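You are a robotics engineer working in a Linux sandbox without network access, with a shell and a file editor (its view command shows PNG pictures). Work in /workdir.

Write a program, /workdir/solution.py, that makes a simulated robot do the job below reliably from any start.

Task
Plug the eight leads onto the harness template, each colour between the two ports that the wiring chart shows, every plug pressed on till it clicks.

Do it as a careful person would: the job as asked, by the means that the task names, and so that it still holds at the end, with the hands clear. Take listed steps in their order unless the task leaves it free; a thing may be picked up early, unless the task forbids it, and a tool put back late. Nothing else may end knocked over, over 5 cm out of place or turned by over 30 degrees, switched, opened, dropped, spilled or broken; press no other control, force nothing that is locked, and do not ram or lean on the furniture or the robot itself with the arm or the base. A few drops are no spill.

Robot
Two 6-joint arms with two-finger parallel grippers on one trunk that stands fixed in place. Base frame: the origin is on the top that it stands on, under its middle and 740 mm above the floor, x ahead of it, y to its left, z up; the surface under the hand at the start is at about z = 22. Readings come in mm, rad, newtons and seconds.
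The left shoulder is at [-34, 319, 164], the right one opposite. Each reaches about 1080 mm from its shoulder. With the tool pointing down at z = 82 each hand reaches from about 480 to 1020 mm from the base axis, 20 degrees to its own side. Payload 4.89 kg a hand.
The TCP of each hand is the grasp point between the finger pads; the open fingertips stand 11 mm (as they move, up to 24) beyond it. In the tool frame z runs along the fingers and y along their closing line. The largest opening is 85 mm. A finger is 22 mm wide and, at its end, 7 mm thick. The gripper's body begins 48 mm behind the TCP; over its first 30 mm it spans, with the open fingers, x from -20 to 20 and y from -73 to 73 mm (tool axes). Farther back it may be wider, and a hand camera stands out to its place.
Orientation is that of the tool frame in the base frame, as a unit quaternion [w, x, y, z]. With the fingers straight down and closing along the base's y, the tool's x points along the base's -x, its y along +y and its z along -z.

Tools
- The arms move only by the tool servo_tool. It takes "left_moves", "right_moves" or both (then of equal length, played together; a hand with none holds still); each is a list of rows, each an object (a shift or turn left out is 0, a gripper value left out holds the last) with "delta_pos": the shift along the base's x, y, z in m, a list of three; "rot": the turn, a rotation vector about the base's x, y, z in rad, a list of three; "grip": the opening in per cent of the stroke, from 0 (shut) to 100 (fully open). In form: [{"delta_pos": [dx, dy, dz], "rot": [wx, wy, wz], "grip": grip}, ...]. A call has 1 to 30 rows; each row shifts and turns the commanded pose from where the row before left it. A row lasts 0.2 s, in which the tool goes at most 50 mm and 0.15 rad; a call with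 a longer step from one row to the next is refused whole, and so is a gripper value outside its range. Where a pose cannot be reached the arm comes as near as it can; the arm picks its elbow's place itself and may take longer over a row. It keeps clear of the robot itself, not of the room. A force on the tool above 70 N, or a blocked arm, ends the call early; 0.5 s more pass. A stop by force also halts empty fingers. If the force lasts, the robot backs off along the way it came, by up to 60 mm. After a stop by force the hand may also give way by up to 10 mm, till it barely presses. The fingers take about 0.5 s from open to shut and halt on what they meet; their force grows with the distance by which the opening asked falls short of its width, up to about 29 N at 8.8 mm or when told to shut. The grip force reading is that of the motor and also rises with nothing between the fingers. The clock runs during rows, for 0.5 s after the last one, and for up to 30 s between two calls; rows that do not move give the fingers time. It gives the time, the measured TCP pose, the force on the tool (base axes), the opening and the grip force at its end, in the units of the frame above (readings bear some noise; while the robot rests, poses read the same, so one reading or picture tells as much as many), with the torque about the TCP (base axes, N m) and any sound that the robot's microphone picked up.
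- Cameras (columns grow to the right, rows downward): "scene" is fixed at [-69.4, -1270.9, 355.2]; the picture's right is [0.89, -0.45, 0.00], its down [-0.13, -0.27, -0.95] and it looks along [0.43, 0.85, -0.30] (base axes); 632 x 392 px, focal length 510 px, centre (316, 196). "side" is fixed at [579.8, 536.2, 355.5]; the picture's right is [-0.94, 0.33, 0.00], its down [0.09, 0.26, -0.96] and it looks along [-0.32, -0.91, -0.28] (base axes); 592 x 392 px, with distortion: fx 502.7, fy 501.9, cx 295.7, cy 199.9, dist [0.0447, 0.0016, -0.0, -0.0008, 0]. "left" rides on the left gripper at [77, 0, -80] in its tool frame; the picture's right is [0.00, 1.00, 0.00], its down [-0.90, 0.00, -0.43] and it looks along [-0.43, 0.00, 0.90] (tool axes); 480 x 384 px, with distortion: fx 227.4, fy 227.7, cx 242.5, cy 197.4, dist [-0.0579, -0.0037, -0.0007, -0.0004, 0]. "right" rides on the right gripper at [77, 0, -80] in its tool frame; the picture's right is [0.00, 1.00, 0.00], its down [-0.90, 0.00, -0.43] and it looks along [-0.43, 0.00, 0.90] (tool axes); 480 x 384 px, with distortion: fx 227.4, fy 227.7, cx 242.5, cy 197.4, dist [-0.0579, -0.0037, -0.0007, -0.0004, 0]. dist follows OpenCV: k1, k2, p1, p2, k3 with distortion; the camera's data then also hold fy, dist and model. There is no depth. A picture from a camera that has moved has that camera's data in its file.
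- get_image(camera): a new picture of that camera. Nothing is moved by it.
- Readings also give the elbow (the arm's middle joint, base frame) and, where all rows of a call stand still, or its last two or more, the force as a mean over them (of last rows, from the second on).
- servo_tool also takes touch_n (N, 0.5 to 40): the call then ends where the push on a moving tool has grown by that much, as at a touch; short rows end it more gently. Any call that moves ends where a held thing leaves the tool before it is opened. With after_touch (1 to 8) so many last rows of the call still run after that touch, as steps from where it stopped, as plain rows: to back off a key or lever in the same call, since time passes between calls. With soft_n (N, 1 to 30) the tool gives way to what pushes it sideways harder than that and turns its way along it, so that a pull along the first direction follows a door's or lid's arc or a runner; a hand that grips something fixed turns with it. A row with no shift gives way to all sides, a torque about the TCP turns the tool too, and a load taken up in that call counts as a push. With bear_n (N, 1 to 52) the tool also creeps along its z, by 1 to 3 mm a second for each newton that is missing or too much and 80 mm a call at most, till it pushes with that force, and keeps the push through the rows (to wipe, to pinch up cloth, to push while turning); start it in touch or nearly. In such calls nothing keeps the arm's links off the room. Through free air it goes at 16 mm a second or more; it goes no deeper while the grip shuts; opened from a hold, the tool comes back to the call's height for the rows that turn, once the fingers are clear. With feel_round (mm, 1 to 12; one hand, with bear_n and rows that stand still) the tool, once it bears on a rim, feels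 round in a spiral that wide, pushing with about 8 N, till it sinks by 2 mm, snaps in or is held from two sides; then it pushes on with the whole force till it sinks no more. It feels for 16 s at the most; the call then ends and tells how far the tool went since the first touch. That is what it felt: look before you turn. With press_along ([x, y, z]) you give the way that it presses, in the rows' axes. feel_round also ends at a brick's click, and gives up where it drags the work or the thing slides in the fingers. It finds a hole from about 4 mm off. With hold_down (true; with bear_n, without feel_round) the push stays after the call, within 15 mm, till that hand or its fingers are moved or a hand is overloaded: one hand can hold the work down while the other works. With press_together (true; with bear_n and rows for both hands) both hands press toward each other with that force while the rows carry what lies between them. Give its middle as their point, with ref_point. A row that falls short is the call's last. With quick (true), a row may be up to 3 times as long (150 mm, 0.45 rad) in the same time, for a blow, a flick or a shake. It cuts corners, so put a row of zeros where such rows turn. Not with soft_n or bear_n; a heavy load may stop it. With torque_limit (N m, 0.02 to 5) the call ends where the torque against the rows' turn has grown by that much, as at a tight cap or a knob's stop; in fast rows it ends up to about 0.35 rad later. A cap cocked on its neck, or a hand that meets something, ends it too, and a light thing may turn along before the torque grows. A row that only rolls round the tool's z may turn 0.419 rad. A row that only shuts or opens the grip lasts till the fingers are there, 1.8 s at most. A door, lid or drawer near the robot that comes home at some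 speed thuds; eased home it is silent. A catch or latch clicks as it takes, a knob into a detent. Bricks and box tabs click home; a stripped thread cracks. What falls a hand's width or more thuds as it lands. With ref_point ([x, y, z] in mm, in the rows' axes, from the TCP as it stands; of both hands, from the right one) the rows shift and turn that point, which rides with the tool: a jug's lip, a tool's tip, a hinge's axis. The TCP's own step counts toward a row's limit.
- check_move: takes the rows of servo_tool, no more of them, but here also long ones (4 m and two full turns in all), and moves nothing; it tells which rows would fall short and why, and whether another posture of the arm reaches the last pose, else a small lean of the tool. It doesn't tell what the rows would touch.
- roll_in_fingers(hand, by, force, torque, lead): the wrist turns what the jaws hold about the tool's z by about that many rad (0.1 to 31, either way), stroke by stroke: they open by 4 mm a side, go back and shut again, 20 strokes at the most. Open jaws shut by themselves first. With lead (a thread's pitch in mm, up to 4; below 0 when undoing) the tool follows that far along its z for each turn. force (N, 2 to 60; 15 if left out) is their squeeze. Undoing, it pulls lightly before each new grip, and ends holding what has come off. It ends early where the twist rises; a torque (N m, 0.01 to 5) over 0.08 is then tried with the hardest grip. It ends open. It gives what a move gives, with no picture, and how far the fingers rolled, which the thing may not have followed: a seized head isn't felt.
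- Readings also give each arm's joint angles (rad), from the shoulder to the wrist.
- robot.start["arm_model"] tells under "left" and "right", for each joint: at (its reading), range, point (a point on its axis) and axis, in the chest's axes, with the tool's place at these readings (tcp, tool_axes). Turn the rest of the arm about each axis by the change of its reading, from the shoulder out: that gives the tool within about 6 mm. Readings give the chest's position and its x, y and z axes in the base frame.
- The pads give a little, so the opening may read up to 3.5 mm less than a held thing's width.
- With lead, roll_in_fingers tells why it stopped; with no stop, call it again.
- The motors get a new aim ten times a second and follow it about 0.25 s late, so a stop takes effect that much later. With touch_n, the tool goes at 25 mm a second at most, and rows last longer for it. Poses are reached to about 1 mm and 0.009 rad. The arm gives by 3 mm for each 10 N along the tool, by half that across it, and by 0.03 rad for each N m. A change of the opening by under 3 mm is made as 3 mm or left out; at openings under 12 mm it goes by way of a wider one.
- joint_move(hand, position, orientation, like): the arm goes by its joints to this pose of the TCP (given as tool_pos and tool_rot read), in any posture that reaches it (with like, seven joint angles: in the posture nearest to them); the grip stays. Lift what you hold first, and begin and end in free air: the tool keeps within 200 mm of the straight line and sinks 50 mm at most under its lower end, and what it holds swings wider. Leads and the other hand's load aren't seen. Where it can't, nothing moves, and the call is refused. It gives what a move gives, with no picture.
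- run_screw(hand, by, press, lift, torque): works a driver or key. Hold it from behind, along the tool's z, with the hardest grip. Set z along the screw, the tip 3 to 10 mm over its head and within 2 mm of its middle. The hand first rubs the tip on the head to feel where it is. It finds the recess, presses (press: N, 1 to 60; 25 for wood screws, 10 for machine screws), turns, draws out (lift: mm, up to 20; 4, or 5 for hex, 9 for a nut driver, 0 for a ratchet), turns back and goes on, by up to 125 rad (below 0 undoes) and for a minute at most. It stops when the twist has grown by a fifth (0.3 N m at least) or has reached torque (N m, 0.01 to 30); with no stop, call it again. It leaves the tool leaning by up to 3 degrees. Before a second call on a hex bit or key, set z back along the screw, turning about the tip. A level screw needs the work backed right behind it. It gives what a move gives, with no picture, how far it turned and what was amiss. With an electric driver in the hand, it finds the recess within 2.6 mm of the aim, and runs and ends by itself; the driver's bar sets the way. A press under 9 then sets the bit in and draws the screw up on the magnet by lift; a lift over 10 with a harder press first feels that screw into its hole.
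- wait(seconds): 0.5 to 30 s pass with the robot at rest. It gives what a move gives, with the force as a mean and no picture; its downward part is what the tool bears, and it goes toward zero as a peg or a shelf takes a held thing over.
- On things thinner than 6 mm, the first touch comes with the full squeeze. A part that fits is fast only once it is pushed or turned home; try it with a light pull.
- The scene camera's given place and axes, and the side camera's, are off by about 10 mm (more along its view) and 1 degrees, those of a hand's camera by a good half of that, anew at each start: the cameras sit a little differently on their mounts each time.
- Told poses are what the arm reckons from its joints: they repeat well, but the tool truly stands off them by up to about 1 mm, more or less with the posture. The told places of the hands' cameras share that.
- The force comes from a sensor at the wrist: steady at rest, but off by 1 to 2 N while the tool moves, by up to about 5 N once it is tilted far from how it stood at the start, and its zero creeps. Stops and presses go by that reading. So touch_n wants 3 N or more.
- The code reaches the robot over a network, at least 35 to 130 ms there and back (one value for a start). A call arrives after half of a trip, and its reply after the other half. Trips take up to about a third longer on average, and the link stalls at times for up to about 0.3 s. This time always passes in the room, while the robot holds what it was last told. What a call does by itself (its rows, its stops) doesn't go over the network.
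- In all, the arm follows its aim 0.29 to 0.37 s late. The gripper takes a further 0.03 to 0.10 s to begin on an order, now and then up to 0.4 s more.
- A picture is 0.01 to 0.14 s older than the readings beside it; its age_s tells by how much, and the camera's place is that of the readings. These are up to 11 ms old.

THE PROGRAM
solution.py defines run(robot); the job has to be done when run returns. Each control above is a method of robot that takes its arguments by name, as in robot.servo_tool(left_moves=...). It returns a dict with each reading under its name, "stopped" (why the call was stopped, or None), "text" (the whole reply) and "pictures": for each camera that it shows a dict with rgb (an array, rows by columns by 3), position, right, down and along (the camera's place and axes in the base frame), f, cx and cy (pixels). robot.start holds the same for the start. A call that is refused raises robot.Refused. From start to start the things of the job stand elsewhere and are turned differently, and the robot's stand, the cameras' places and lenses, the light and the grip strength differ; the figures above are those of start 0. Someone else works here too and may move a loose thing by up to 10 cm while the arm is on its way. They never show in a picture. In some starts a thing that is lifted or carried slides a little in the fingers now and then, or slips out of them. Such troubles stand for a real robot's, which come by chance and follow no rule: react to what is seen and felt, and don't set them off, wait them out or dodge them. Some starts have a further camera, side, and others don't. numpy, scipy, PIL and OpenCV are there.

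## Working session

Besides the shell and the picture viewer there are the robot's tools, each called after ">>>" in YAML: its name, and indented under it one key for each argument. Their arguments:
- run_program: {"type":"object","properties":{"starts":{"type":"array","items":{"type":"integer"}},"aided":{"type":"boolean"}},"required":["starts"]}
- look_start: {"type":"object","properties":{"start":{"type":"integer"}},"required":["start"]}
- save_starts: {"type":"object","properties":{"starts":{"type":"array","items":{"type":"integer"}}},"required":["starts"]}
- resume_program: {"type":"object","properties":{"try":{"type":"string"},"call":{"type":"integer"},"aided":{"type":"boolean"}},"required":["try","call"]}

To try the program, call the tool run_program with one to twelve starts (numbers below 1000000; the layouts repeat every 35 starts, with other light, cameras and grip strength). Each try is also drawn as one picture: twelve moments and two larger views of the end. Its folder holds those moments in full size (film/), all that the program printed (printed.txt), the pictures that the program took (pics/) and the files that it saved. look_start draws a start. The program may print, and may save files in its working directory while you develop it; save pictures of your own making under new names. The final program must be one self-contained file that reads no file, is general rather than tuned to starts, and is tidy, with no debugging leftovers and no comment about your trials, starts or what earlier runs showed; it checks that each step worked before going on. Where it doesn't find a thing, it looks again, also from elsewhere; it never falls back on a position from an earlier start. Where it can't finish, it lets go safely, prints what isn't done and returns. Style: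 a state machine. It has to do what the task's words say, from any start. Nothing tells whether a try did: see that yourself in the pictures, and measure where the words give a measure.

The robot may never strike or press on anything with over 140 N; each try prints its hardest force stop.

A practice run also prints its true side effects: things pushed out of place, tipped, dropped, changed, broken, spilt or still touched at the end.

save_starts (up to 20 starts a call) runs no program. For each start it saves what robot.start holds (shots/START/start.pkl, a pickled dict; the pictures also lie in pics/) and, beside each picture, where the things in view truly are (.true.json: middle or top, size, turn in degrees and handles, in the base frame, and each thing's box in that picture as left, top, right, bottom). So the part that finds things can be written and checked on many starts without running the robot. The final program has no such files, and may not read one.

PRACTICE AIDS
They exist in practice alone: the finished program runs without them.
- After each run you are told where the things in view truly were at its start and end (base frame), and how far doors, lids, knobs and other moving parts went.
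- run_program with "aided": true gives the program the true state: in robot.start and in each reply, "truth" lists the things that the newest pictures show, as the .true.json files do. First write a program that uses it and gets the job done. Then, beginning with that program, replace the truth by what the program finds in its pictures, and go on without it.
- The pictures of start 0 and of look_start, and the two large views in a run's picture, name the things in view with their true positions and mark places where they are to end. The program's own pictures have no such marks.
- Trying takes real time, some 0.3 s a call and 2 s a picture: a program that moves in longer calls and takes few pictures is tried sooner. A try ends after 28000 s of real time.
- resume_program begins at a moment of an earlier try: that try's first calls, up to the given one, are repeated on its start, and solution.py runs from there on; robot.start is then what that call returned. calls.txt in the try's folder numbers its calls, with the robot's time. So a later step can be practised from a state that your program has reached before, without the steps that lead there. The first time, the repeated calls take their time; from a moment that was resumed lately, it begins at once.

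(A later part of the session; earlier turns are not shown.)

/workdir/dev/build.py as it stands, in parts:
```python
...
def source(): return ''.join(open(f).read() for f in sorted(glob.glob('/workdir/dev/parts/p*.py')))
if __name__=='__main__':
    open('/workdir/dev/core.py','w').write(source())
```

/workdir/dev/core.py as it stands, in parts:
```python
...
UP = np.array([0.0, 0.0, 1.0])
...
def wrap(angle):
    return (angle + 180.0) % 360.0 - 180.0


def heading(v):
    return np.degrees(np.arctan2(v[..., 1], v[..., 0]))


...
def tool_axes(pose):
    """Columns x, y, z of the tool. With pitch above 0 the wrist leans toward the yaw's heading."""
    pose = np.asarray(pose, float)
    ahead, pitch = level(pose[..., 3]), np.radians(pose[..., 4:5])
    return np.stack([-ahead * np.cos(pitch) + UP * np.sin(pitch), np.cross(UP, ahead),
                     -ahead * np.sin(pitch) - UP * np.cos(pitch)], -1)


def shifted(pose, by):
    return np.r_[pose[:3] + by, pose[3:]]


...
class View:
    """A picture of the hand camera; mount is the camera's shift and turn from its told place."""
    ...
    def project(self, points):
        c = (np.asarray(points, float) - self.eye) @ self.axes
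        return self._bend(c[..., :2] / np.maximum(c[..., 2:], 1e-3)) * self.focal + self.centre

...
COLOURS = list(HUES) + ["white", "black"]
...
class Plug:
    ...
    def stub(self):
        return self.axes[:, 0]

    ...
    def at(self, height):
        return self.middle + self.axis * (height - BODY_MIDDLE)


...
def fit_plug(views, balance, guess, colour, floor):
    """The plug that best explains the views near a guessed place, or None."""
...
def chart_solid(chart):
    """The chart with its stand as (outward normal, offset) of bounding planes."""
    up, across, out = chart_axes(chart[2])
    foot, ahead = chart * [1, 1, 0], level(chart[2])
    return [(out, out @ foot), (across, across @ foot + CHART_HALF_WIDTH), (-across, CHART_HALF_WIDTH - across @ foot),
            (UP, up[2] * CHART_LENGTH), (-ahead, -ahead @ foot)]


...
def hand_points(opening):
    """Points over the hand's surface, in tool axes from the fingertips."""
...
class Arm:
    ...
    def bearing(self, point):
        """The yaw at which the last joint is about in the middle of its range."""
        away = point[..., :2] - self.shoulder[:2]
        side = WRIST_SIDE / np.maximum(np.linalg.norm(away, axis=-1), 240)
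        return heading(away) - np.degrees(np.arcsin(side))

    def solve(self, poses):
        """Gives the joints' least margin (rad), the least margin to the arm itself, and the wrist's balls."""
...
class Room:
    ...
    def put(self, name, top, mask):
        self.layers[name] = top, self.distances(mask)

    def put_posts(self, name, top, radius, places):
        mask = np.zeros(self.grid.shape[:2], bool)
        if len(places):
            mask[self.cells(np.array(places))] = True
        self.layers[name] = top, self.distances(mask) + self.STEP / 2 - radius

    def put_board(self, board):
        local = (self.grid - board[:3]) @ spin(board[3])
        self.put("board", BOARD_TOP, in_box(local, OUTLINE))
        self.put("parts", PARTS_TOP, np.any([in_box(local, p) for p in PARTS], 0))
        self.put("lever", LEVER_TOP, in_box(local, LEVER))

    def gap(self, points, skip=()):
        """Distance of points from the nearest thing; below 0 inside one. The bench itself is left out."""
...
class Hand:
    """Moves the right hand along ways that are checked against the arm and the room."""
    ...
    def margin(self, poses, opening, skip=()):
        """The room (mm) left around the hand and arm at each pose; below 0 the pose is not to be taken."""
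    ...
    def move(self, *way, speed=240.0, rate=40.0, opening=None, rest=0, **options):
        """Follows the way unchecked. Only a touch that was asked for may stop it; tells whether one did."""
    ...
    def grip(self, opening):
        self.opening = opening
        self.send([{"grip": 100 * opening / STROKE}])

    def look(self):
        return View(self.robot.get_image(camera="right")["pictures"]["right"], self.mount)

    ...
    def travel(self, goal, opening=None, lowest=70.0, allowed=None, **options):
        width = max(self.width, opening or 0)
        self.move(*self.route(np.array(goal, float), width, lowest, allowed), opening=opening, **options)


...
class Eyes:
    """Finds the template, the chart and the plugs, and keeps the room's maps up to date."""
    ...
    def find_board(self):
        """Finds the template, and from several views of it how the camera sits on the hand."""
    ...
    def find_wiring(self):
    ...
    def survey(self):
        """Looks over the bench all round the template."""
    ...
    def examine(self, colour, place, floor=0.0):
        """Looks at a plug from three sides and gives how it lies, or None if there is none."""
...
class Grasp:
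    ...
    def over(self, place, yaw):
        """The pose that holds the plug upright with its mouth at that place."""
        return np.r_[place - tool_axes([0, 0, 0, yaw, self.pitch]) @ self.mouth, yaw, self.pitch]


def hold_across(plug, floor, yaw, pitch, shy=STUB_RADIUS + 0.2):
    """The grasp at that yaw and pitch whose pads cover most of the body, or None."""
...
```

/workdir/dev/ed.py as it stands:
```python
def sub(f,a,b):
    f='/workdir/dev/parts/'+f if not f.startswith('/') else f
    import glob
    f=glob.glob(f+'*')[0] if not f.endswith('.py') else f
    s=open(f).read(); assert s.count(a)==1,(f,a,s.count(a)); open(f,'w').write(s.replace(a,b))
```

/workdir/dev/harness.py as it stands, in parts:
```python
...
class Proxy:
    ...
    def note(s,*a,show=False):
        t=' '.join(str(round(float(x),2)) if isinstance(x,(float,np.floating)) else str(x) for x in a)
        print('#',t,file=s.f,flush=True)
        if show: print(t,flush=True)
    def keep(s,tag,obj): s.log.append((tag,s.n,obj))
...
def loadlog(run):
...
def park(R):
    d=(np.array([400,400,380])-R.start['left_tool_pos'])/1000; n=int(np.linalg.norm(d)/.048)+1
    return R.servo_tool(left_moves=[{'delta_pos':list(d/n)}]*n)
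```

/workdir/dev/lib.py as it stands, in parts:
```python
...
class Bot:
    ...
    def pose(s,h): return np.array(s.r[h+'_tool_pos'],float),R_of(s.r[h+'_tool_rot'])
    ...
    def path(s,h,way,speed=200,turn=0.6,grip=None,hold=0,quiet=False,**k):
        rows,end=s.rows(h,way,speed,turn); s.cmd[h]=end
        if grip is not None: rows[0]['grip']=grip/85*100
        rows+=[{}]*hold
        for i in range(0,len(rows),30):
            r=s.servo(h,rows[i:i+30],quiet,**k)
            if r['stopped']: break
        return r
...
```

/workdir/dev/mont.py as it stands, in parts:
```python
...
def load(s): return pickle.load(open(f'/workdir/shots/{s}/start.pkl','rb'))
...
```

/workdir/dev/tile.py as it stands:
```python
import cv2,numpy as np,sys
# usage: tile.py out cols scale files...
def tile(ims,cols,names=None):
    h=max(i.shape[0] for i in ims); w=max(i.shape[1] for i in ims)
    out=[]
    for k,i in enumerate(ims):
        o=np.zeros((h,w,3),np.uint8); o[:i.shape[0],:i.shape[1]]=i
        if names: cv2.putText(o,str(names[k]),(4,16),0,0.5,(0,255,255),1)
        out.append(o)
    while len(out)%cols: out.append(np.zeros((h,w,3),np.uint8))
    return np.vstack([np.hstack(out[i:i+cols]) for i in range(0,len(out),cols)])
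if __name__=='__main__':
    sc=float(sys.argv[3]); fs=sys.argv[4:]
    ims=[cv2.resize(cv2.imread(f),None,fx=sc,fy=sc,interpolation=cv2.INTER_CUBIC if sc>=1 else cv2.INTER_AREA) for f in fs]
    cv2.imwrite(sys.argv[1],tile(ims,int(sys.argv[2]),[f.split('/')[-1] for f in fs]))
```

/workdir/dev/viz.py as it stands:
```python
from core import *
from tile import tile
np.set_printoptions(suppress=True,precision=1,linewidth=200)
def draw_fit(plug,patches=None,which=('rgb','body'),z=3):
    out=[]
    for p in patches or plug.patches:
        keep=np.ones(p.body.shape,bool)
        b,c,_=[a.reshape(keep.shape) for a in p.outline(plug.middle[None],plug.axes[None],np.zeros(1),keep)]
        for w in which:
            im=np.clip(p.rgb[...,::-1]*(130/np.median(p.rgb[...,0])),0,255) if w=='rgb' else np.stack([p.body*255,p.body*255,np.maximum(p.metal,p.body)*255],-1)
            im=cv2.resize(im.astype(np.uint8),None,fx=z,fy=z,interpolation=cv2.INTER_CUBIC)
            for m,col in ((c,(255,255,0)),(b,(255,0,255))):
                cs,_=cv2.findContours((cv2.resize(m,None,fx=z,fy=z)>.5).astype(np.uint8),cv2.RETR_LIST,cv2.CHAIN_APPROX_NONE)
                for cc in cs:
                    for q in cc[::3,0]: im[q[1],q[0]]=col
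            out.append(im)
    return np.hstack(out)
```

```bash
cd /workdir/dev; python - <<'E'
import json,glob
for s in range(20):
    seen={}
    for f in glob.glob(f'../shots/{s}/pics/*.true.json'):
        d=json.load(open(f)); d=d if isinstance(d,list) else d.get('things',d)
        for t in d:
            if 'plug' in t['name']: seen[(t['name'][:3],tuple(t['centre']))]=t.get('tilt')
    print(s,len(seen),[(k[0],v) for k,v in seen.items() if v>8])
E
cat > ../solution.py <<'E'
import os; os.environ['OMP_NUM_THREADS']=os.environ['OPENBLAS_NUM_THREADS']='1'
import sys; sys.path.insert(0,'/workdir/dev')
from core import *
from harness import *
VAR='A'
def last(R,n=1): return [e[1] for e in R.log if e[0]=='pic'][-n:]
def desc(f): return 'none' if f is None else '%s t%.0f top%.0f stub%.0f/%.0f m%.2f'%(f.middle,f.tilt,heading(f.axis),heading(f.stub),np.degrees(np.arcsin(f.stub[2])),f.match)
@guarded
def run(R):
    R.note(os.getcwd())
    park(R); H=Hand(R); E=Eyes(H)
    E.find_board(); R.note('board',E.board,H.mount[:3]); R.keep('cal',(E.board,H.mount,E.balance))
    E.find_wiring(); R.note(E.chart,E.wiring)
    E.survey(); R.keep('survey',(E.bench,E.bare,E.loose,H.room.layers['clutter'][1]<0,E.chart))
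    R.note({c:len(v) for c,v in E.loose.items()})
    al=[(c,p) for c in COLOURS for p in E.loose[c]]; ps=[a for a in al if a[0] not in('white','black','purple')]
    while ps:
        i=int(np.argmin([np.linalg.norm(p-H.pose[:3]) for c,p in ps])); c,p=ps.pop(i)
        t=[t for e in R.log if e[0]=='pic' for t in e[3] if t['name']==c+' plug' and np.linalg.norm(t['centre']-p)<15]
        if t and t[-1]['tilt']<8: continue
        H.room.put_posts('loose',21,10,[q for _,q in al if np.linalg.norm(q-p)>6])
        try:
            f=E.examine(c,p); R.keep('exam',(c,p,last(R,3)))
            if f is None or f.tilt<60 or f.match<.5: continue
            top=heading(f.axis); b=H.arm.bearing(f.middle)
            opts={'A':[(180,-35,2.5),(180,-30,2.5),(0,55,2.5)],'B':[(0,55,2.5),(0,60,2.5),(180,-35,2.5)],'C':[(0,55,-9),(180,-35,-9)]}[VAR]
            for dy,pitch,shy in opts:
                g=hold_across(f,0.,b+wrap(top+dy-b),pitch,shy)
                if g is None: continue
                stand=g.over(f.at(13)*[1,1,0],g.pose[3])
                if H.margin([g.pose,shifted(g.pose,30*UP),shifted(stand,UP)],g.opening).min()>0: break
            else: R.note(c,desc(f),'no grasp',show=True); continue
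            H.travel(shifted(g.pose,35*UP),opening=g.opening,lowest=60)
            t=H.move(g.pose,speed=25,touch_n=6); H.look(); H.grip(0); w=H.width; H.look()
            H.move(shifted(g.pose,20*UP),speed=40); H.move(shifted(stand,20*UP),rest=2); w2=H.width; H.look()
            t2=H.move(shifted(stand,-3*UP),speed=10,touch_n=4); z=H.pose[2]-stand[2]
            H.move(shifted(H.pose,0.8*UP)); H.look(); H.grip(w2+10); H.look(); H.move(shifted(H.pose,40*UP),speed=40)
            pics=last(R,5)
            f2=E.examine(c,f.at(13)*[1,1,0]+11*UP); R.keep('try',(c,f,g,pics,last(R,3),f2))
            R.note(c,'stub el %.0f'%np.degrees(np.arcsin(f.stub[2])),'p',pitch,'touch'*t,'w',w,w2,'dz',z,'->',f2 and 't%.0f'%f2.tilt,show=True)
        except Stuck as e:
            R.note('stuck',c,p,e,show=True); H.grip(30); H.move(shifted(H.pose,40*UP)); continue
E
```

```text
0 10 [('yel', 90), ('blu', 91)]
1 10 [('yel', 90)]
2 10 [('yel', 90), ('pur', 90)]
3 10 [('yel', 90)]
4 10 [('blu', 91)]
5 10 [('yel', 91), ('blu', 90)]
6 10 [('yel', 90)]
7 10 []
8 10 [('yel', 91)]
9 10 [('pur', 91)]
10 10 [('yel', 90)]
11 10 [('yel', 90), ('gre', 85), ('pur', 90)]
12 10 [('blu', 91), ('blu', 90)]
13 10 []
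14 10 [('yel', 90), ('yel', 90)]
15 10 [('yel', 90)]
16 10 [('yel', 81), ('yel', 77), ('gre', 90)]
17 10 [('yel', 91), ('yel', 91)]
18 10 []
19 10 [('whi', 16), ('yel', 90), ('blu', 90)]
```

>>> run_program:
  starts: [0,2,5,11,12,14,16,17,19]
  aided: true

```text
start 0: the program ran to its end; ended at 143 s after 117 calls; force stops 0; side effects: none; picture: runs/013_start0/film.png
truly, at the start (base frame, mm): white lead middle [261.0, -113.0, 6.0]; white plug middle [176.0, -98.0, 10.0], turned 16.0 degrees; white plug middle [315.0, -176.0, 10.0], turned 96.0 degrees; yellow lead middle [265.0, -769.0, 5.0]; yellow plug middle [169.0, -780.0, 10.0], turned 44.0 degrees; yellow plug middle [362.0, -776.0, 8.0], turned -143.0 degrees; blue lead middle [318.0, -614.0, 5.0]; blue plug middle [177.0, -652.0, 10.0], turned 41.0 degrees; blue plug middle [426.0, -640.0, 7.0], turned 32.0 degrees; green lead middle [288.0, -701.0, 5.0]; green plug middle [177.0, -754.0, 10.0], turned 48.0 degrees; green plug middle [410.0, -705.0, 10.0], turned 156.0 degrees; purple lead middle [337.0, 58.0, 6.0]; purple plug middle [250.0, 38.0, 10.0], turned 53.0 degrees; purple plug middle [409.0, 9.0, 10.0], turned 107.0 degrees; orange lead middle [453.0, -645.0, 5.0]
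truly, at the end (base frame, mm): white lead middle [261.0, -113.0, 6.0]; white plug middle [176.0, -98.0, 10.0], turned 16.0 degrees; white plug middle [315.0, -176.0, 10.0], turned 96.0 degrees; yellow lead middle [265.0, -769.0, 5.0]; yellow plug middle [169.0, -780.0, 10.0], turned 44.0 degrees; yellow plug middle [362.0, -776.0, 8.0], turned -143.0 degrees; blue lead middle [320.0, -622.0, 6.0]; blue plug middle [176.0, -652.0, 10.0], turned 45.0 degrees; blue plug middle [429.0, -642.0, 12.0], turned 16.0 degrees; green lead middle [288.0, -701.0, 5.0]; green plug middle [177.0, -754.0, 10.0], turned 48.0 degrees; green plug middle [410.0, -705.0, 10.0], turned 156.0 degrees; purple lead middle [337.0, 58.0, 6.0]; purple plug middle [250.0, 38.0, 10.0], turned 53.0 degrees; purple plug middle [409.0, 9.0, 10.0], turned 107.0 degrees; orange lead middle [453.0, -645.0, 5.0]
blue stub el -15 p 55  w 15.5 15.5 dz 3.22 -> t25
yellow [ 363.4 -771.     8.2] t91 top128 stub-142/5 m0.91 no grasp
red stub el 29 p -30  w 15.5 15.5 dz 3.42 -> t0
red [ 234.8 -171.7    8.7] t92 top15 stub105/-12 m0.80 no grasp

start 2: the program ran to its end; ended at 92 s after 65 calls; force stops 0; side effects: none; picture: runs/013_start2/film.png
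truly, at the start (base frame, mm): white lead middle [363.0, -74.0, 6.0]; white plug middle [283.0, -103.0, 10.0], turned 50.0 degrees; white plug middle [443.0, -102.0, 10.0], turned 130.0 degrees; yellow lead middle [252.0, -770.0, 9.0]; yellow plug middle [172.0, -779.0, 10.0], turned 58.0 degrees; yellow plug middle [270.0, -811.0, 8.0], turned -96.0 degrees; blue lead middle [442.0, -644.0, 5.0]; blue plug middle [299.0, -617.0, 10.0], turned 13.0 degrees; blue plug middle [557.0, -734.0, 10.0], turned 119.0 degrees; green lead middle [368.0, -757.0, 5.0]; green plug middle [249.0, -803.0, 10.0], turned 32.0 degrees; green plug middle [492.0, -742.0, 10.0], turned 167.0 degrees; purple lead middle [439.0, 4.0, 6.0]; purple plug middle [349.0, 7.0, 10.0], turned 47.0 degrees; purple plug middle [524.0, -34.0, 8.0], turned 116.0 degrees; orange lead middle [323.0, -598.0, 5.0]
truly, at the end (base frame, mm): white lead middle [363.0, -74.0, 6.0]; white plug middle [283.0, -103.0, 10.0], turned 50.0 degrees; white plug middle [443.0, -102.0, 10.0], turned 130.0 degrees; yellow lead middle [252.0, -770.0, 9.0]; yellow plug middle [172.0, -779.0, 10.0], turned 58.0 degrees; yellow plug middle [270.0, -811.0, 8.0], turned -96.0 degrees; blue lead middle [442.0, -644.0, 5.0]; blue plug middle [299.0, -617.0, 10.0], turned 13.0 degrees; blue plug middle [557.0, -734.0, 10.0], turned 119.0 degrees; green lead middle [368.0, -757.0, 5.0]; green plug middle [249.0, -803.0, 10.0], turned 32.0 degrees; green plug middle [492.0, -742.0, 10.0], turned 167.0 degrees; purple lead middle [439.0, 4.0, 6.0]; purple plug middle [349.0, 7.0, 10.0], turned 47.0 degrees; purple plug middle [524.0, -34.0, 8.0], turned 116.0 degrees; orange lead middle [323.0, -598.0, 5.0]
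yellow [ 268.2 -806.4    8.4] t92 top-180 stub-89/-9 m0.63 no grasp

start 5: the program ran to its end; ended at 125 s after 97 calls; force stops 0; side effects: none; picture: runs/013_start5/film.png
truly, at the start (base frame, mm): white lead middle [235.0, -77.0, 6.0]; white plug middle [175.0, -137.0, 10.0], turned 76.0 degrees; white plug middle [320.0, -68.0, 10.0], turned 156.0 degrees; yellow lead middle [285.0, -767.0, 5.0]; yellow plug middle [168.0, -781.0, 10.0], turned 26.0 degrees; yellow plug middle [381.0, -778.0, 7.0], turned 85.0 degrees; blue lead middle [322.0, -648.0, 10.0]; blue plug middle [168.0, -653.0, 10.0], turned 16.0 degrees; blue plug middle [443.0, -659.0, 8.0], turned 37.0 degrees; green lead middle [410.0, -658.0, 5.0]; green plug middle [293.0, -695.0, 10.0], turned 40.0 degrees; green plug middle [530.0, -678.0, 10.0], turned 148.0 degrees; purple lead middle [287.0, 40.0, 6.0]; purple plug middle [216.0, -13.0, 10.0], turned 75.0 degrees; purple plug middle [373.0, 22.0, 10.0], turned 129.0 degrees; orange lead middle [270.0, -641.0, 5.0]
truly, at the end (base frame, mm): white lead middle [235.0, -77.0, 6.0]; white plug middle [175.0, -137.0, 10.0], turned 76.0 degrees; white plug middle [320.0, -68.0, 10.0], turned 156.0 degrees; yellow lead middle [285.0, -767.0, 5.0]; yellow plug middle [168.0, -781.0, 10.0], turned 26.0 degrees; yellow plug middle [381.0, -778.0, 7.0], turned 85.0 degrees; blue lead middle [328.0, -650.0, 10.0]; blue plug middle [175.0, -652.0, 10.0], turned 11.0 degrees; blue plug middle [445.0, -661.0, 11.0], turned 29.0 degrees; green lead middle [410.0, -658.0, 5.0]; green plug middle [293.0, -695.0, 10.0], turned 40.0 degrees; green plug middle [530.0, -678.0, 10.0], turned 148.0 degrees; purple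 lead middle [287.0, 40.0, 6.0]; purple plug middle [216.0, -13.0, 10.0], turned 75.0 degrees; purple plug middle [373.0, 22.0, 10.0], turned 129.0 degrees; orange lead middle [270.0, -641.0, 5.0]
blue stub el 8 p 55  w 16.1 15.6 dz 3.99 -> t13
yellow [ 385.  -781.1    7.9] t90 top-1 stub89/-19 m0.84 no grasp

start 11: the program ran to its end; ended at 98 s after 71 calls; force stops 0; side effects: none; picture: runs/013_start11/film.png
truly, at the start (base frame, mm): white lead middle [255.0, -82.0, 6.0]; white plug middle [178.0, -119.0, 10.0], turned 57.0 degrees; white plug middle [338.0, -101.0, 10.0], turned 136.0 degrees; yellow lead middle [262.0, -789.0, 4.0]; yellow plug middle [169.0, -779.0, 10.0], turned 50.0 degrees; yellow plug middle [364.0, -774.0, 8.0], turned -159.0 degrees; blue lead middle [282.0, -605.0, 4.0]; blue plug middle [144.0, -654.0, 10.0], turned 43.0 degrees; blue plug middle [427.0, -625.0, 10.0], turned 149.0 degrees; green lead middle [259.0, -725.0, 5.0]; green plug middle [166.0, -730.0, 9.0], turned 162.0 degrees; green plug middle [386.0, -738.0, 10.0], turned 159.0 degrees; purple lead middle [376.0, 15.0, 5.0]; purple plug middle [285.0, -1.0, 8.0], turned 68.0 degrees; purple plug middle [465.0, -18.0, 10.0], turned 110.0 degrees; orange lead middle [279.0, -695.0, 4.0]
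truly, at the end (base frame, mm): white lead middle [255.0, -82.0, 6.0]; white plug middle [178.0, -119.0, 10.0], turned 57.0 degrees; white plug middle [338.0, -101.0, 10.0], turned 136.0 degrees; yellow lead middle [262.0, -789.0, 4.0]; yellow plug middle [169.0, -779.0, 10.0], turned 50.0 degrees; yellow plug middle [364.0, -774.0, 8.0], turned -159.0 degrees; blue lead middle [282.0, -605.0, 4.0]; blue plug middle [144.0, -654.0, 10.0], turned 43.0 degrees; blue plug middle [427.0, -625.0, 10.0], turned 149.0 degrees; green lead middle [259.0, -725.0, 5.0]; green plug middle [166.0, -730.0, 9.0], turned 162.0 degrees; green plug middle [386.0, -738.0, 10.0], turned 159.0 degrees; purple lead middle [376.0, 15.0, 5.0]; purple plug middle [285.0, -1.0, 8.0], turned 68.0 degrees; purple plug middle [465.0, -18.0, 10.0], turned 110.0 degrees; orange lead middle [279.0, -695.0, 4.0]
yellow [ 363.8 -770.3    8. ] t90 top112 stub-158/-3 m0.90 no grasp
orange [ 246.6 -739.7    8. ] t91 top89 stub179/-1 m0.89 no grasp
green [ 167.  -728.3    8.6] t88 top71 stub161/2 m0.87 no grasp

start 12: the program ran to its end; ended at 88 s after 65 calls; force stops 0; side effects: none; picture: runs/013_start12/film.png
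truly, at the start (base frame, mm): white lead middle [217.0, -178.0, 6.0]; white plug middle [145.0, -223.0, 10.0], turned 63.0 degrees; white plug middle [301.0, -188.0, 10.0], turned 143.0 degrees; yellow lead middle [437.0, -756.0, 5.0]; yellow plug middle [325.0, -746.0, 10.0], turned 17.0 degrees; yellow plug middle [533.0, -814.0, 10.0], turned 127.0 degrees; blue lead middle [348.0, -621.0, 21.0]; blue plug middle [479.0, -589.0, 7.0], turned -152.0 degrees; blue plug middle [265.0, -593.0, 7.0], turned 56.0 degrees; green lead middle [351.0, -727.0, 5.0]; green plug middle [230.0, -746.0, 10.0], turned 31.0 degrees; green plug middle [467.0, -766.0, 10.0], turned 139.0 degrees; purple lead middle [392.0, -71.0, 6.0]; purple plug middle [310.0, -106.0, 10.0], turned 61.0 degrees; purple plug middle [471.0, -110.0, 10.0], turned 115.0 degrees; orange lead middle [276.0, -648.0, 5.0]
truly, at the end (base frame, mm): white lead middle [217.0, -178.0, 6.0]; white plug middle [145.0, -223.0, 10.0], turned 63.0 degrees; white plug middle [301.0, -188.0, 10.0], turned 143.0 degrees; yellow lead middle [437.0, -756.0, 5.0]; yellow plug middle [325.0, -746.0, 10.0], turned 17.0 degrees; yellow plug middle [533.0, -814.0, 10.0], turned 127.0 degrees; blue lead middle [348.0, -621.0, 21.0]; blue plug middle [479.0, -589.0, 7.0], turned -152.0 degrees; blue plug middle [265.0, -593.0, 7.0], turned 56.0 degrees; green lead middle [351.0, -727.0, 5.0]; green plug middle [230.0, -746.0, 10.0], turned 31.0 degrees; green plug middle [467.0, -766.0, 10.0], turned 139.0 degrees; purple lead middle [392.0, -71.0, 6.0]; purple plug middle [310.0, -106.0, 10.0], turned 61.0 degrees; purple plug middle [471.0, -110.0, 10.0], turned 115.0 degrees; orange lead middle [276.0, -648.0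, 5.0]
blue [ 483.1 -588.1    8.6] t92 top-62 stub-152/-10 m0.85 no grasp
blue [ 262.8 -593.3    8.6] t91 top146 stub55/-25 m0.80 no grasp

start 14: the program ran to its end; ended at 119 s after 91 calls; force stops 0; side effects: none; picture: runs/013_start14/film.png
truly, at the start (base frame, mm): white lead middle [195.0, -68.0, 6.0]; white plug middle [279.0, -65.0, 10.0], turned 151.0 degrees; yellow lead middle [231.0, -812.0, 4.0]; yellow plug middle [118.0, -793.0, 8.0], turned -7.0 degrees; yellow plug middle [312.0, -789.0, 8.0], turned -80.0 degrees; blue lead middle [351.0, -573.0, 4.0]; blue plug middle [205.0, -581.0, 10.0], turned 26.0 degrees; blue plug middle [485.0, -633.0, 10.0], turned 132.0 degrees; green lead middle [346.0, -726.0, 5.0]; green plug middle [225.0, -709.0, 10.0], turned 15.0 degrees; green plug middle [447.0, -795.0, 10.0], turned 123.0 degrees; purple lead middle [199.0, 47.0, 6.0]; purple plug middle [121.0, 5.0, 10.0], turned 66.0 degrees; purple plug middle [282.0, 14.0, 10.0], turned 120.0 degrees; orange lead middle [241.0, -673.0, 5.0]; orange plug middle [137.0, -750.0, 10.0], turned 60.0 degrees
truly, at the end (base frame, mm): white lead middle [195.0, -68.0, 6.0]; white plug middle [132.0, -125.0, 10.0], turned 70.0 degrees; white plug middle [279.0, -65.0, 10.0], turned 151.0 degrees; yellow lead middle [229.0, -818.0, 4.0]; yellow plug middle [119.0, -793.0, 8.0], turned -8.0 degrees; yellow plug middle [299.0, -794.0, 8.0], turned -63.0 degrees; blue lead middle [351.0, -573.0, 4.0]; blue plug middle [205.0, -581.0, 10.0], turned 26.0 degrees; blue plug middle [485.0, -633.0, 10.0], turned 132.0 degrees; green lead middle [346.0, -726.0, 5.0]; green plug middle [225.0, -709.0, 10.0], turned 15.0 degrees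; green plug middle [447.0, -795.0, 10.0], turned 123.0 degrees; purple lead middle [199.0, 47.0, 6.0]; purple plug middle [121.0, 5.0, 10.0], turned 66.0 degrees; purple plug middle [282.0, 14.0, 10.0], turned 120.0 degrees; orange lead middle [241.0, -673.0, 5.0]
yellow stub el 4 p -35  w 15.9 15.7 dz 1.09 -> t91
yellow [ 117.4 -795.3    8. ] t90 top-97 stub-7/-3 m0.82 no grasp
red [ 346.  -101.1    8.3] t91 top19 stub109/-10 m0.85 no grasp

start 16: the program ran to its end; ended at 128 s after 91 calls; force stops 0; side effects: none; picture: runs/013_start16/film.png
truly, at the start (base frame, mm): white lead middle [380.0, -49.0, 6.0]; white plug middle [296.0, -59.0, 10.0], turned 38.0 degrees; white plug middle [453.0, -93.0, 10.0], turned 118.0 degrees; yellow lead middle [362.0, -728.0, 3.0]; yellow plug middle [296.0, -755.0, 9.0], turned -134.0 degrees; yellow plug middle [432.0, -703.0, 10.0], turned 32.0 degrees; blue lead middle [435.0, -579.0, 4.0]; blue plug middle [289.0, -585.0, 10.0], turned 25.0 degrees; blue plug middle [567.0, -641.0, 10.0], turned 131.0 degrees; green lead middle [302.0, -737.0, 11.0]; green plug middle [176.0, -738.0, 10.0], turned 13.0 degrees; green plug middle [388.0, -742.0, 8.0], turned -4.0 degrees; purple lead middle [417.0, 58.0, 6.0]; purple plug middle [331.0, 35.0, 10.0], turned 54.0 degrees; purple plug middle [490.0, 10.0, 10.0], turned 108.0 degrees; orange lead middle [375.0, -672.0, 5.0]
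truly, at the end (base frame, mm): white lead middle [380.0, -49.0, 6.0]; white plug middle [296.0, -59.0, 10.0], turned 38.0 degrees; white plug middle [453.0, -93.0, 10.0], turned 118.0 degrees; yellow lead middle [362.0, -728.0, 3.0]; yellow plug middle [296.0, -755.0, 9.0], turned -134.0 degrees; yellow plug middle [432.0, -703.0, 10.0], turned 32.0 degrees; blue lead middle [435.0, -579.0, 4.0]; blue plug middle [289.0, -585.0, 10.0], turned 25.0 degrees; blue plug middle [567.0, -641.0, 10.0], turned 131.0 degrees; green lead middle [302.0, -736.0, 8.0]; green plug middle [176.0, -739.0, 10.0], turned 20.0 degrees; green plug middle [389.0, -744.0, 12.0], turned -7.0 degrees; purple lead middle [417.0, 58.0, 6.0]; purple plug middle [331.0, 35.0, 10.0], turned 54.0 degrees; purple plug middle [490.0, 10.0, 10.0], turned 108.0 degrees; orange lead middle [375.0, -672.0, 5.0]
green stub el -9 p 55  w 16.0 16.0 dz 4.15 -> t16
yellow [ 298.3 -750.5    8.8] t89 top133 stub-137/1 m0.84 no grasp
red [ 215.2 -227.4    9.4] t91 top29 stub119/-9 m0.77 no grasp

start 17: the program ran to its end; ended at 127 s after 97 calls; force stops 0; side effects: none; picture: runs/013_start17/film.png
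truly, at the start (base frame, mm): white lead middle [352.0, -84.0, 6.0]; white plug middle [268.0, -83.0, 10.0], turned 30.0 degrees; white plug middle [418.0, -137.0, 10.0], turned 110.0 degrees; yellow lead middle [216.0, -804.0, 2.0]; yellow plug middle [115.0, -781.0, 7.0], turned -79.0 degrees; yellow plug middle [315.0, -792.0, 7.0], turned -72.0 degrees; blue lead middle [223.0, -637.0, 4.0]; blue plug middle [104.0, -722.0, 10.0], turned 59.0 degrees; blue plug middle [368.0, -616.0, 10.0], turned 165.0 degrees; green lead middle [373.0, -724.0, 5.0]; green plug middle [268.0, -787.0, 10.0], turned 52.0 degrees; green plug middle [495.0, -715.0, 10.0], turned 161.0 degrees; purple lead middle [316.0, 9.0, 6.0]; purple plug middle [228.0, -5.0, 10.0], turned 48.0 degrees; purple plug middle [384.0, -48.0, 10.0], turned 102.0 degrees; orange lead middle [319.0, -687.0, 5.0]
truly, at the end (base frame, mm): white lead middle [352.0, -84.0, 6.0]; white plug middle [268.0, -83.0, 10.0], turned 30.0 degrees; white plug middle [418.0, -137.0, 10.0], turned 110.0 degrees; yellow lead middle [232.0, -793.0, 27.0]; yellow plug middle [129.0, -779.0, 8.0], turned -56.0 degrees; yellow plug middle [313.0, -795.0, 11.0], turned -92.0 degrees; blue lead middle [223.0, -637.0, 4.0]; blue plug middle [104.0, -722.0, 10.0], turned 59.0 degrees; blue plug middle [368.0, -616.0, 10.0], turned 165.0 degrees; green lead middle [373.0, -724.0, 5.0]; green plug middle [268.0, -787.0, 10.0], turned 52.0 degrees; green plug middle [495.0, -715.0, 10.0], turned 161.0 degrees; purple lead middle [316.0, 9.0, 6.0]; purple plug middle [228.0, -5.0, 10.0], turned 48.0 degrees; purple plug middle [384.0, -48.0, 10.0], turned 102.0 degrees; orange lead middle [319.0, -687.0, 5.0]
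yellow stub el -16 p -35  w 16.0 16.0 dz -0.32 -> t0
yellow [ 127.5 -778.1    8.1] t91 top-145 stub-55/11 m0.86 no grasp

start 19: the program ran to its end; ended at 107 s after 77 calls; force stops 0; side effects: none; picture: runs/013_start19/film.png
truly, at the start (base frame, mm): white lead middle [358.0, -121.0, 12.0]; white plug middle [298.0, -179.0, 13.0], turned 76.0 degrees; white plug middle [444.0, -114.0, 10.0], turned 157.0 degrees; yellow lead middle [281.0, -763.0, 6.0]; yellow plug middle [166.0, -780.0, 10.0], turned 38.0 degrees; yellow plug middle [399.0, -761.0, 8.0], turned -173.0 degrees; blue lead middle [409.0, -652.0, 4.0]; blue plug middle [264.0, -624.0, 10.0], turned 18.0 degrees; blue plug middle [549.0, -714.0, 8.0], turned 160.0 degrees; green lead middle [227.0, -633.0, 5.0]; green plug middle [121.0, -693.0, 10.0], turned 52.0 degrees; green plug middle [350.0, -628.0, 10.0], turned 160.0 degrees; purple lead middle [317.0, 23.0, 6.0]; purple plug middle [234.0, -10.0, 10.0], turned 60.0 degrees; purple plug middle [395.0, -18.0, 10.0], turned 114.0 degrees; orange lead middle [365.0, -704.0, 5.0]
truly, at the end (base frame, mm): white lead middle [358.0, -121.0, 12.0]; white plug middle [298.0, -179.0, 13.0], turned 76.0 degrees; white plug middle [444.0, -114.0, 10.0], turned 157.0 degrees; yellow lead middle [281.0, -763.0, 6.0]; yellow plug middle [166.0, -780.0, 10.0], turned 38.0 degrees; yellow plug middle [399.0, -761.0, 8.0], turned -173.0 degrees; blue lead middle [409.0, -652.0, 4.0]; blue plug middle [264.0, -624.0, 10.0], turned 18.0 degrees; blue plug middle [549.0, -714.0, 8.0], turned 160.0 degrees; green lead middle [227.0, -633.0, 5.0]; green plug middle [121.0, -693.0, 10.0], turned 52.0 degrees; green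 plug middle [350.0, -628.0, 10.0], turned 160.0 degrees; purple lead middle [317.0, 23.0, 6.0]; purple plug middle [234.0, -10.0, 10.0], turned 60.0 degrees; purple plug middle [395.0, -18.0, 10.0], turned 114.0 degrees; orange lead middle [365.0, -704.0, 5.0]
blue [ 553.4 -711.3    8. ] t90 top71 stub161/-2 m0.86 no grasp
yellow [ 403.2 -757.6    7.8] t91 top97 stub-173/-8 m0.90 no grasp
```

```bash
cd /workdir/dev; head -1 ../runs/013_start0/trace.txt; cat > t12.py <<'E'
from viz import *
from harness import loadlog
import pickle,sys
def world(s,run):
    st=pickle.load(open(f'../shots/{s%35}/start.pkl','rb'))
    class R: start=st
    L,P=loadlog(run)
    board,mount,balance=[e for e in L if e[0]=='cal'][0][2]
    bench,bare,loose,clutter,chart=[e for e in L if e[0]=='survey'][0][2]
    H=Hand(R); E=Eyes(H); H.mount=mount; E.board=board; E.balance=balance; H.room.put_board(board); H.room.put('clutter',50.,clutter); H.room.planes=[chart_solid(chart)]
    E.bench,E.bare,E.loose,E.chart=bench,bare,loose,chart
    return H,E,L,P
def why(H,pose,op):
    poses=pose[None]; slack,own,balls=H.arm.solve(poses); local=hand_points(op); pts=poses[:,None,:3]+local@np.swapaxes(tool_axes(poses),1,2)
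    al=np.clip(-local[:,2]*.06-1,0,8); d={'joint':(slack[0]-.06)*100,'own':own[0],'bench':(np.where(local[:,2]<-20,pts[...,2],300*pts[...,2])-al).min()}
    pl=H.room.planes; H.room.planes=[]
    for n in H.room.layers: d[n]=min((H.room.gap(pts,set(H.room.layers)-{n})-al).min(),H.room.gap(balls,set(H.room.layers)-{n}).min()-68)
    H.room.planes=pl; d['chart']=min((H.room.gap(pts,set(H.room.layers))-al).min(),H.room.gap(balls,set(H.room.layers)).min()-68); d['wb']=balls[...,2].min()-68
    return {k:round(float(v)) for k,v in d.items() if v<=0.5}
if __name__=='__main__':
  ims=[]
  for s in (0,2,5,11,12,14,16,17,19):
    H,E,L,P=world(s,f'../runs/013_start{s}')
    al=[p for c in COLOURS for p in E.loose[c]]
    for e in L:
        if e[0]=='exam':
            c,p,ns=e[2]; f=fit_plug([View(P[n],H.mount) for n in ns],E.balance,p,c,0.)
            if f is None or f.tilt<60: continue
            H.room.put_posts('loose',21,10,[q for q in al if np.linalg.norm(q-p)>6])
            top=heading(f.axis); b=H.arm.bearing(f.middle); out=[]
            for dy,pitch in ((180,-30),(0,55)):
                g=hold_across(f,0.,b+wrap(top+dy-b),pitch)
                out.append((why(H,g.pose,g.opening),why(H,shifted(g.over(f.at(13)*[1,1,0],g.pose[3]),UP),g.opening)) if g else None)
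            print(s,c,f.middle[:2].round(),round(top),*out)
        if e[0]=='try':
            for n in e[2][3]: ims.append(cv2.resize(P[n]['rgb'][170:300,177:307,::-1],None,fx=1.6,fy=1.6,interpolation=cv2.INTER_CUBIC))
            v=View(P[e[2][4][0]],H.mount); q=v.project(e[2][5].middle).astype(int); ims.append(cv2.resize(cv2.getRectSubPix(v.rgb,(104,104),tuple(map(float,q)))[:,:,::-1],None,fx=2,fy=2,interpolation=cv2.INTER_CUBIC))
  cv2.imwrite('a.png',tile(ims,6))
E
python t12.py
```

```text
# /workdir/runs/013_start0
0 blue [ 425. -641.] -55 ({'joint': -8}, {'joint': -12, 'own': -8, 'board': -38, 'parts': -25, 'clutter': -6, 'wb': -16}) ({}, {})
0 yellow [ 363. -771.] 128 ({}, {'clutter': -8}) ({'own': -7, 'board': -1, 'clutter': -9}, {'joint': 0, 'clutter': -6})
0 red [ 397. -175.] -97 ({}, {}) ({'board': -1, 'parts': -1, 'lever': -8}, {})
0 red [ 235. -172.] 15 ({'joint': -1}, {'joint': -35, 'own': -72, 'clutter': -56, 'wb': -6}) ({'board': -1}, {'joint': -17, 'own': -79})
2 yellow [ 268. -806.] -180 ({'clutter': -3}, {'clutter': -5}) ({'clutter': -3}, {})
5 blue [ 444. -661.] -49 ({'joint': -14}, {'joint': -13, 'own': -2, 'board': -38, 'parts': -34, 'clutter': -5, 'loose': -5, 'wb': -16}) ({}, {'loose': 0})
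5 yellow [ 385. -781.] -1 ({}, {'clutter': -1}) ({'clutter': -5}, {})
11 yellow [ 364. -770.] 112 ({'loose': -3}, {'clutter': -8}) ({'joint': -10, 'board': -8, 'parts': -17, 'loose': -4}, {'joint': -12, 'clutter': -5})
11 orange [ 247. -740.] 89 ({'own': -12}, {'clutter': -8}) ({'joint': -8, 'own': -44, 'board': -5, 'clutter': -21}, {'joint': -5, 'clutter': -5})
11 green [ 167. -728.] 71 ({'joint': -8, 'own': -46}, {'clutter': -8}) ({'joint': -15, 'own': -64, 'clutter': -27}, {'joint': -1, 'clutter': -5})
12 blue [ 483. -588.] -62 ({'board': -1, 'clutter': -1}, {'board': -31, 'parts': -50, 'wb': -9}) ({'clutter': -4}, {'board': -1})
12 blue [ 263. -593.] 146 ({'joint': -36, 'own': -97, 'board': -1}, {}) ({'joint': -116, 'own': -118, 'board': -1}, {'board': -1})
14 yellow [ 312. -787.] -169 ({}, {'own': 0}) ({'clutter': -5}, {})
14 yellow [ 117. -795.] -97 ({'joint': -10, 'clutter': -5}, {'joint': -71, 'own': -96, 'board': -24, 'clutter': -60, 'wb': -10}) ({'clutter': -6}, {'joint': -8, 'own': -45})
14 red [ 346. -101.] 19 ({'joint': -2}, {'board': -30, 'loose': -1, 'wb': -13}) ({'chart': -12}, {})
16 green [ 386. -742.] -90 ({'clutter': 0}, {'board': -38, 'parts': -57, 'loose': -37, 'wb': -16}) ({}, {})
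16 yellow [ 298. -751.] 133 ({'own': -3}, {}) ({'joint': -17, 'own': -94, 'clutter': -13}, {})
16 red [ 215. -227.] 29 ({'joint': -5, 'board': -1}, {'joint': -163, 'own': -94, 'clutter': -62, 'wb': -12}) ({'board': -1}, {'joint': -87, 'own': -105})
17 yellow [ 313. -791.] -163 ({}, {'own': -5}) ({}, {})
17 yellow [ 128. -778.] -145 ({'clutter': -5}, {}) ({'clutter': -6}, {})
19 blue [ 553. -711.] 71 ({'clutter': -5, 'chart': -29}, {'clutter': -7}) ({'clutter': -6, 'chart': -69}, {'clutter': -4})
19 yellow [ 403. -758.] 97 ({}, {'clutter': -8}) ({'board': -1, 'parts': -20}, {'clutter': -6})
```

View /workdir/dev/a.png

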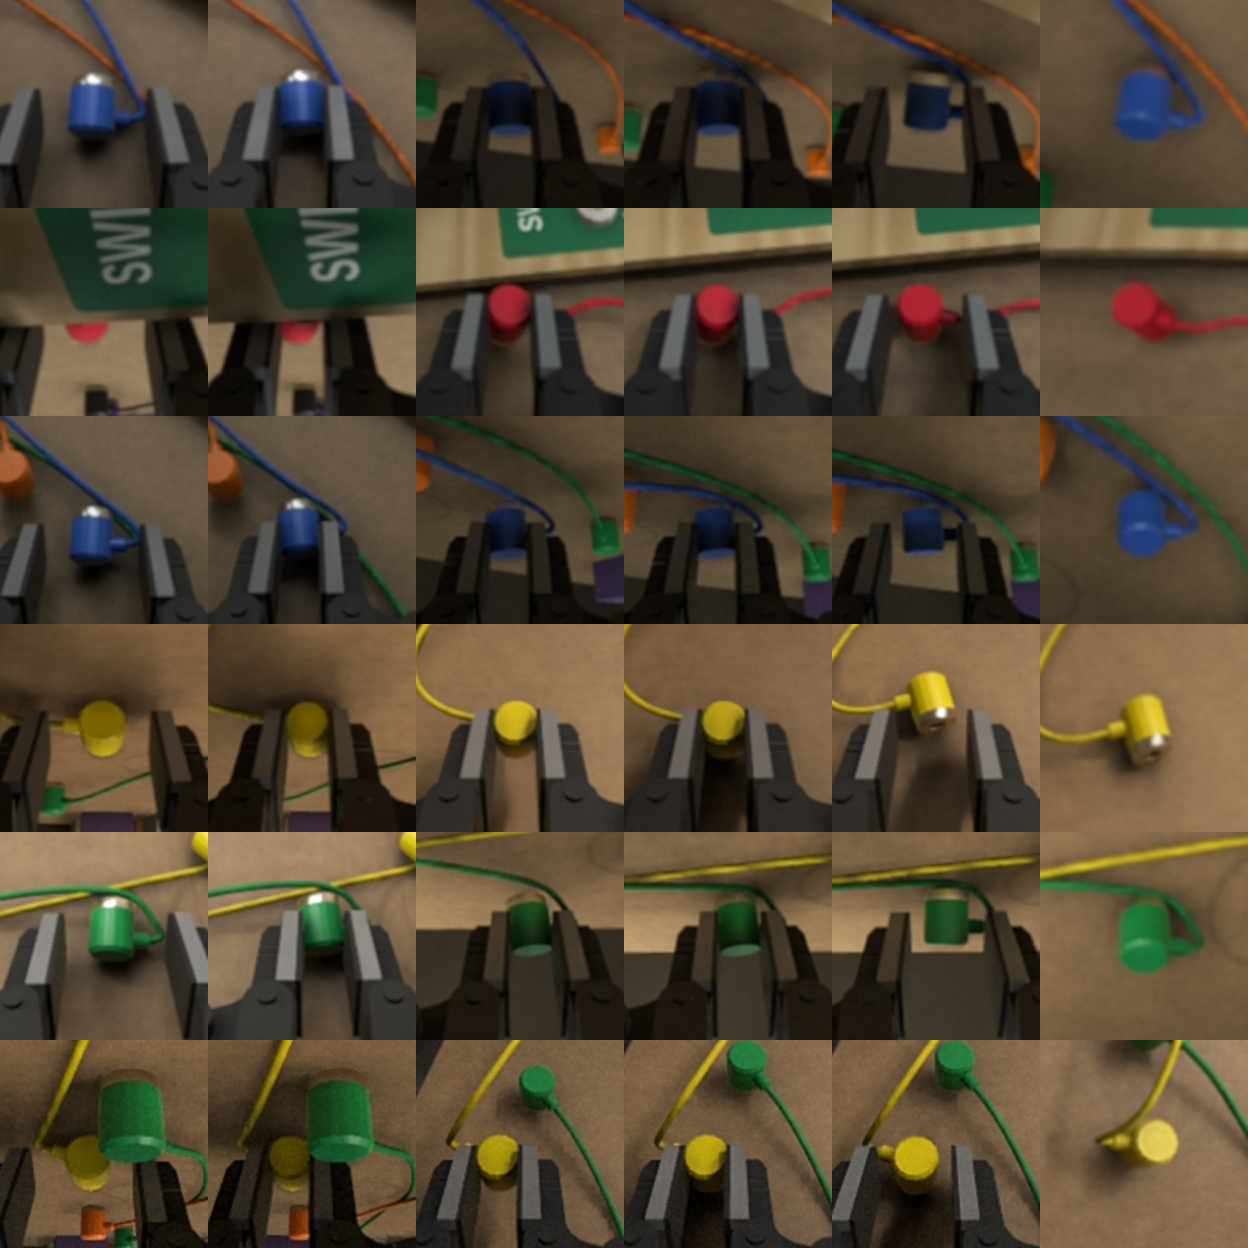

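```bash
cd /workdir; grep -h -i -E "touch|stop|feel|sank|snap" runs/00*/printed.txt runs/01*/trace.txt 2>/dev/null | grep -v "^#" | cut -c1-420 | awk 'NR%3==1' | head -14; python - <<'E'
import pickle
st=pickle.load(open('shots/4/start.pkl','rb')); print(st['arm_model']['right']['range'], [k for k in st])
E
```

```text
dict_keys(['stopped', 'text', 'clock', 'left_tool_pos', 'left_tool_rot', 'left_contact_force', 'left_moment', 'left_opening', 'left_grasp_force', 'left_joint angles', 'left_elbow', 'right_tool_pos', 'right_tool_rot', 'right_contact_force', 'right_moment', 'right_opening', 'right_grasp_force', 'right_joint angles', 'right_elbow', "right joints allow a turn about the tool's z of", 'chest position', 'chest axes', 'truth
pic 0.81 ['stopped', 'text', 'taken', 'truth', 'pictures']
pic 0.62 ['stopped', 'text', 'taken', 'truth', 'pictures']
pic 0.88 ['stopped', 'text', 'taken', 'truth', 'pictures']
pic 0.77 ['stopped', 'text', 'taken', 'truth', 'pictures']
 32.6 right [351.6, -353.2, 58.4] cmd [ 351.6 -353.2   58.4] F [-0.1, -1.3, -0.2] M [0.18, -0.03, 0.03] op 0.0 23.2 stopped in row 11 (right hand): the force on the tool changed by as much as was asked; the commanded pose now lies on the row's line, as far along as the tool got ["stopped in row 11 (right hand): the force on the tool changed by as much as was asked; the commanded pose now lies on the row's line, as fa
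dict_keys(['stopped', 'text', 'clock', 'left_tool_pos', 'left_tool_rot', 'left_contact_force', 'left_mean force', 'left_moment', 'left_opening', 'left_grasp_force', 'left_joint angles', 'left_elbow', 'right_tool_pos', 'right_tool_rot', 'right_contact_force', 'right_mean force', 'right_moment', 'right_opening', 'right_grasp_force', 'right_joint angles', 'right_elbow', "right joints allow a turn about the tool's z of",
 12.7 right [411.4, -806.0, 28.3] cmd [ 411.4 -806.    28.3] F [0.7, -1.2, -2.8] M [0.35, 0.3, 0.04] op 15.5 28.3 stopped in row 4 (right hand): the force on the tool changed by as much as was asked; the commanded pose now lies on the row's line, as far along as the tool got ["stopped in row 4 (right hand): the force on the tool changed by as much as was asked; the commanded pose now lies on the row's line, as far al
    touch [([237.0, -689.0, 296.0], 179.0, 0), ([200.0, -679.0, 32.0], -130.0, 162)]
81 109.2 7 {'touch_n': 6} [395.3, -187.2, 30.1] F [-0.4, -0.6, -0.1] M [0.07, -0.04, 0.04] op 36.0 0.0  
50 79.0 12 {'touch_n': 4} [331.0, -783.9, 27.0] F [-0.5, -0.2, 0.2] M [0.0, 0.04, -0.02] op 15.7 40.8 stopped in row 12 (right hand): the force on the tool changed by as much as was asked; the commanded pose now lies on the row's line, as far along as the tool got ["stopped in row 12 (right hand): the force on the tool changed by as much as was asked; the commanded pose now lies on the row's line, as far along as the
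43 69.8 7 {'touch_n': 6} [300.3, -795.7, 28.9] F [-0.7, -1.6, 0.6] M [0.18, -0.01, 0.08] op 36.4 0.0  
44 72.3 12 {'touch_n': 4} [432.3, -649.6, 35.6] F [0.4, 0.6, 2.0] M [0.0, 0.13, -0.05] op 15.6 38.9 stopped in row 11 (right hand): the force on the tool changed by as much as was asked; the commanded pose now lies on the row's line, as far along as the tool got ["stopped in row 11 (right hand): the force on the tool changed by as much as was asked; the commanded pose now lies on the row's line, as far along as the t
[[-2.96706, 2.96706], [-1.65806, 1.95477], [0.0, 0.0], [0.03491, 2.86234], [-1.15192, 4.76475], [-2.96706, 2.96706], [-3.05433, 3.05433]] ['stopped', 'text', 'clock', 'left_tool_pos', 'left_tool_rot', 'left_contact_force', 'left_moment', 'left_opening', 'left_grasp_force', 'left_joint angles', 'left_elbow', 'right_tool_pos', 'right_tool_rot', 'right_contact_force', 'right_moment', 'right_opening', 'right_grasp_force', 'right_joint angles', 'right_elbow', 'chest position', 'chest axes', 'pictures', 'arm_model']
```

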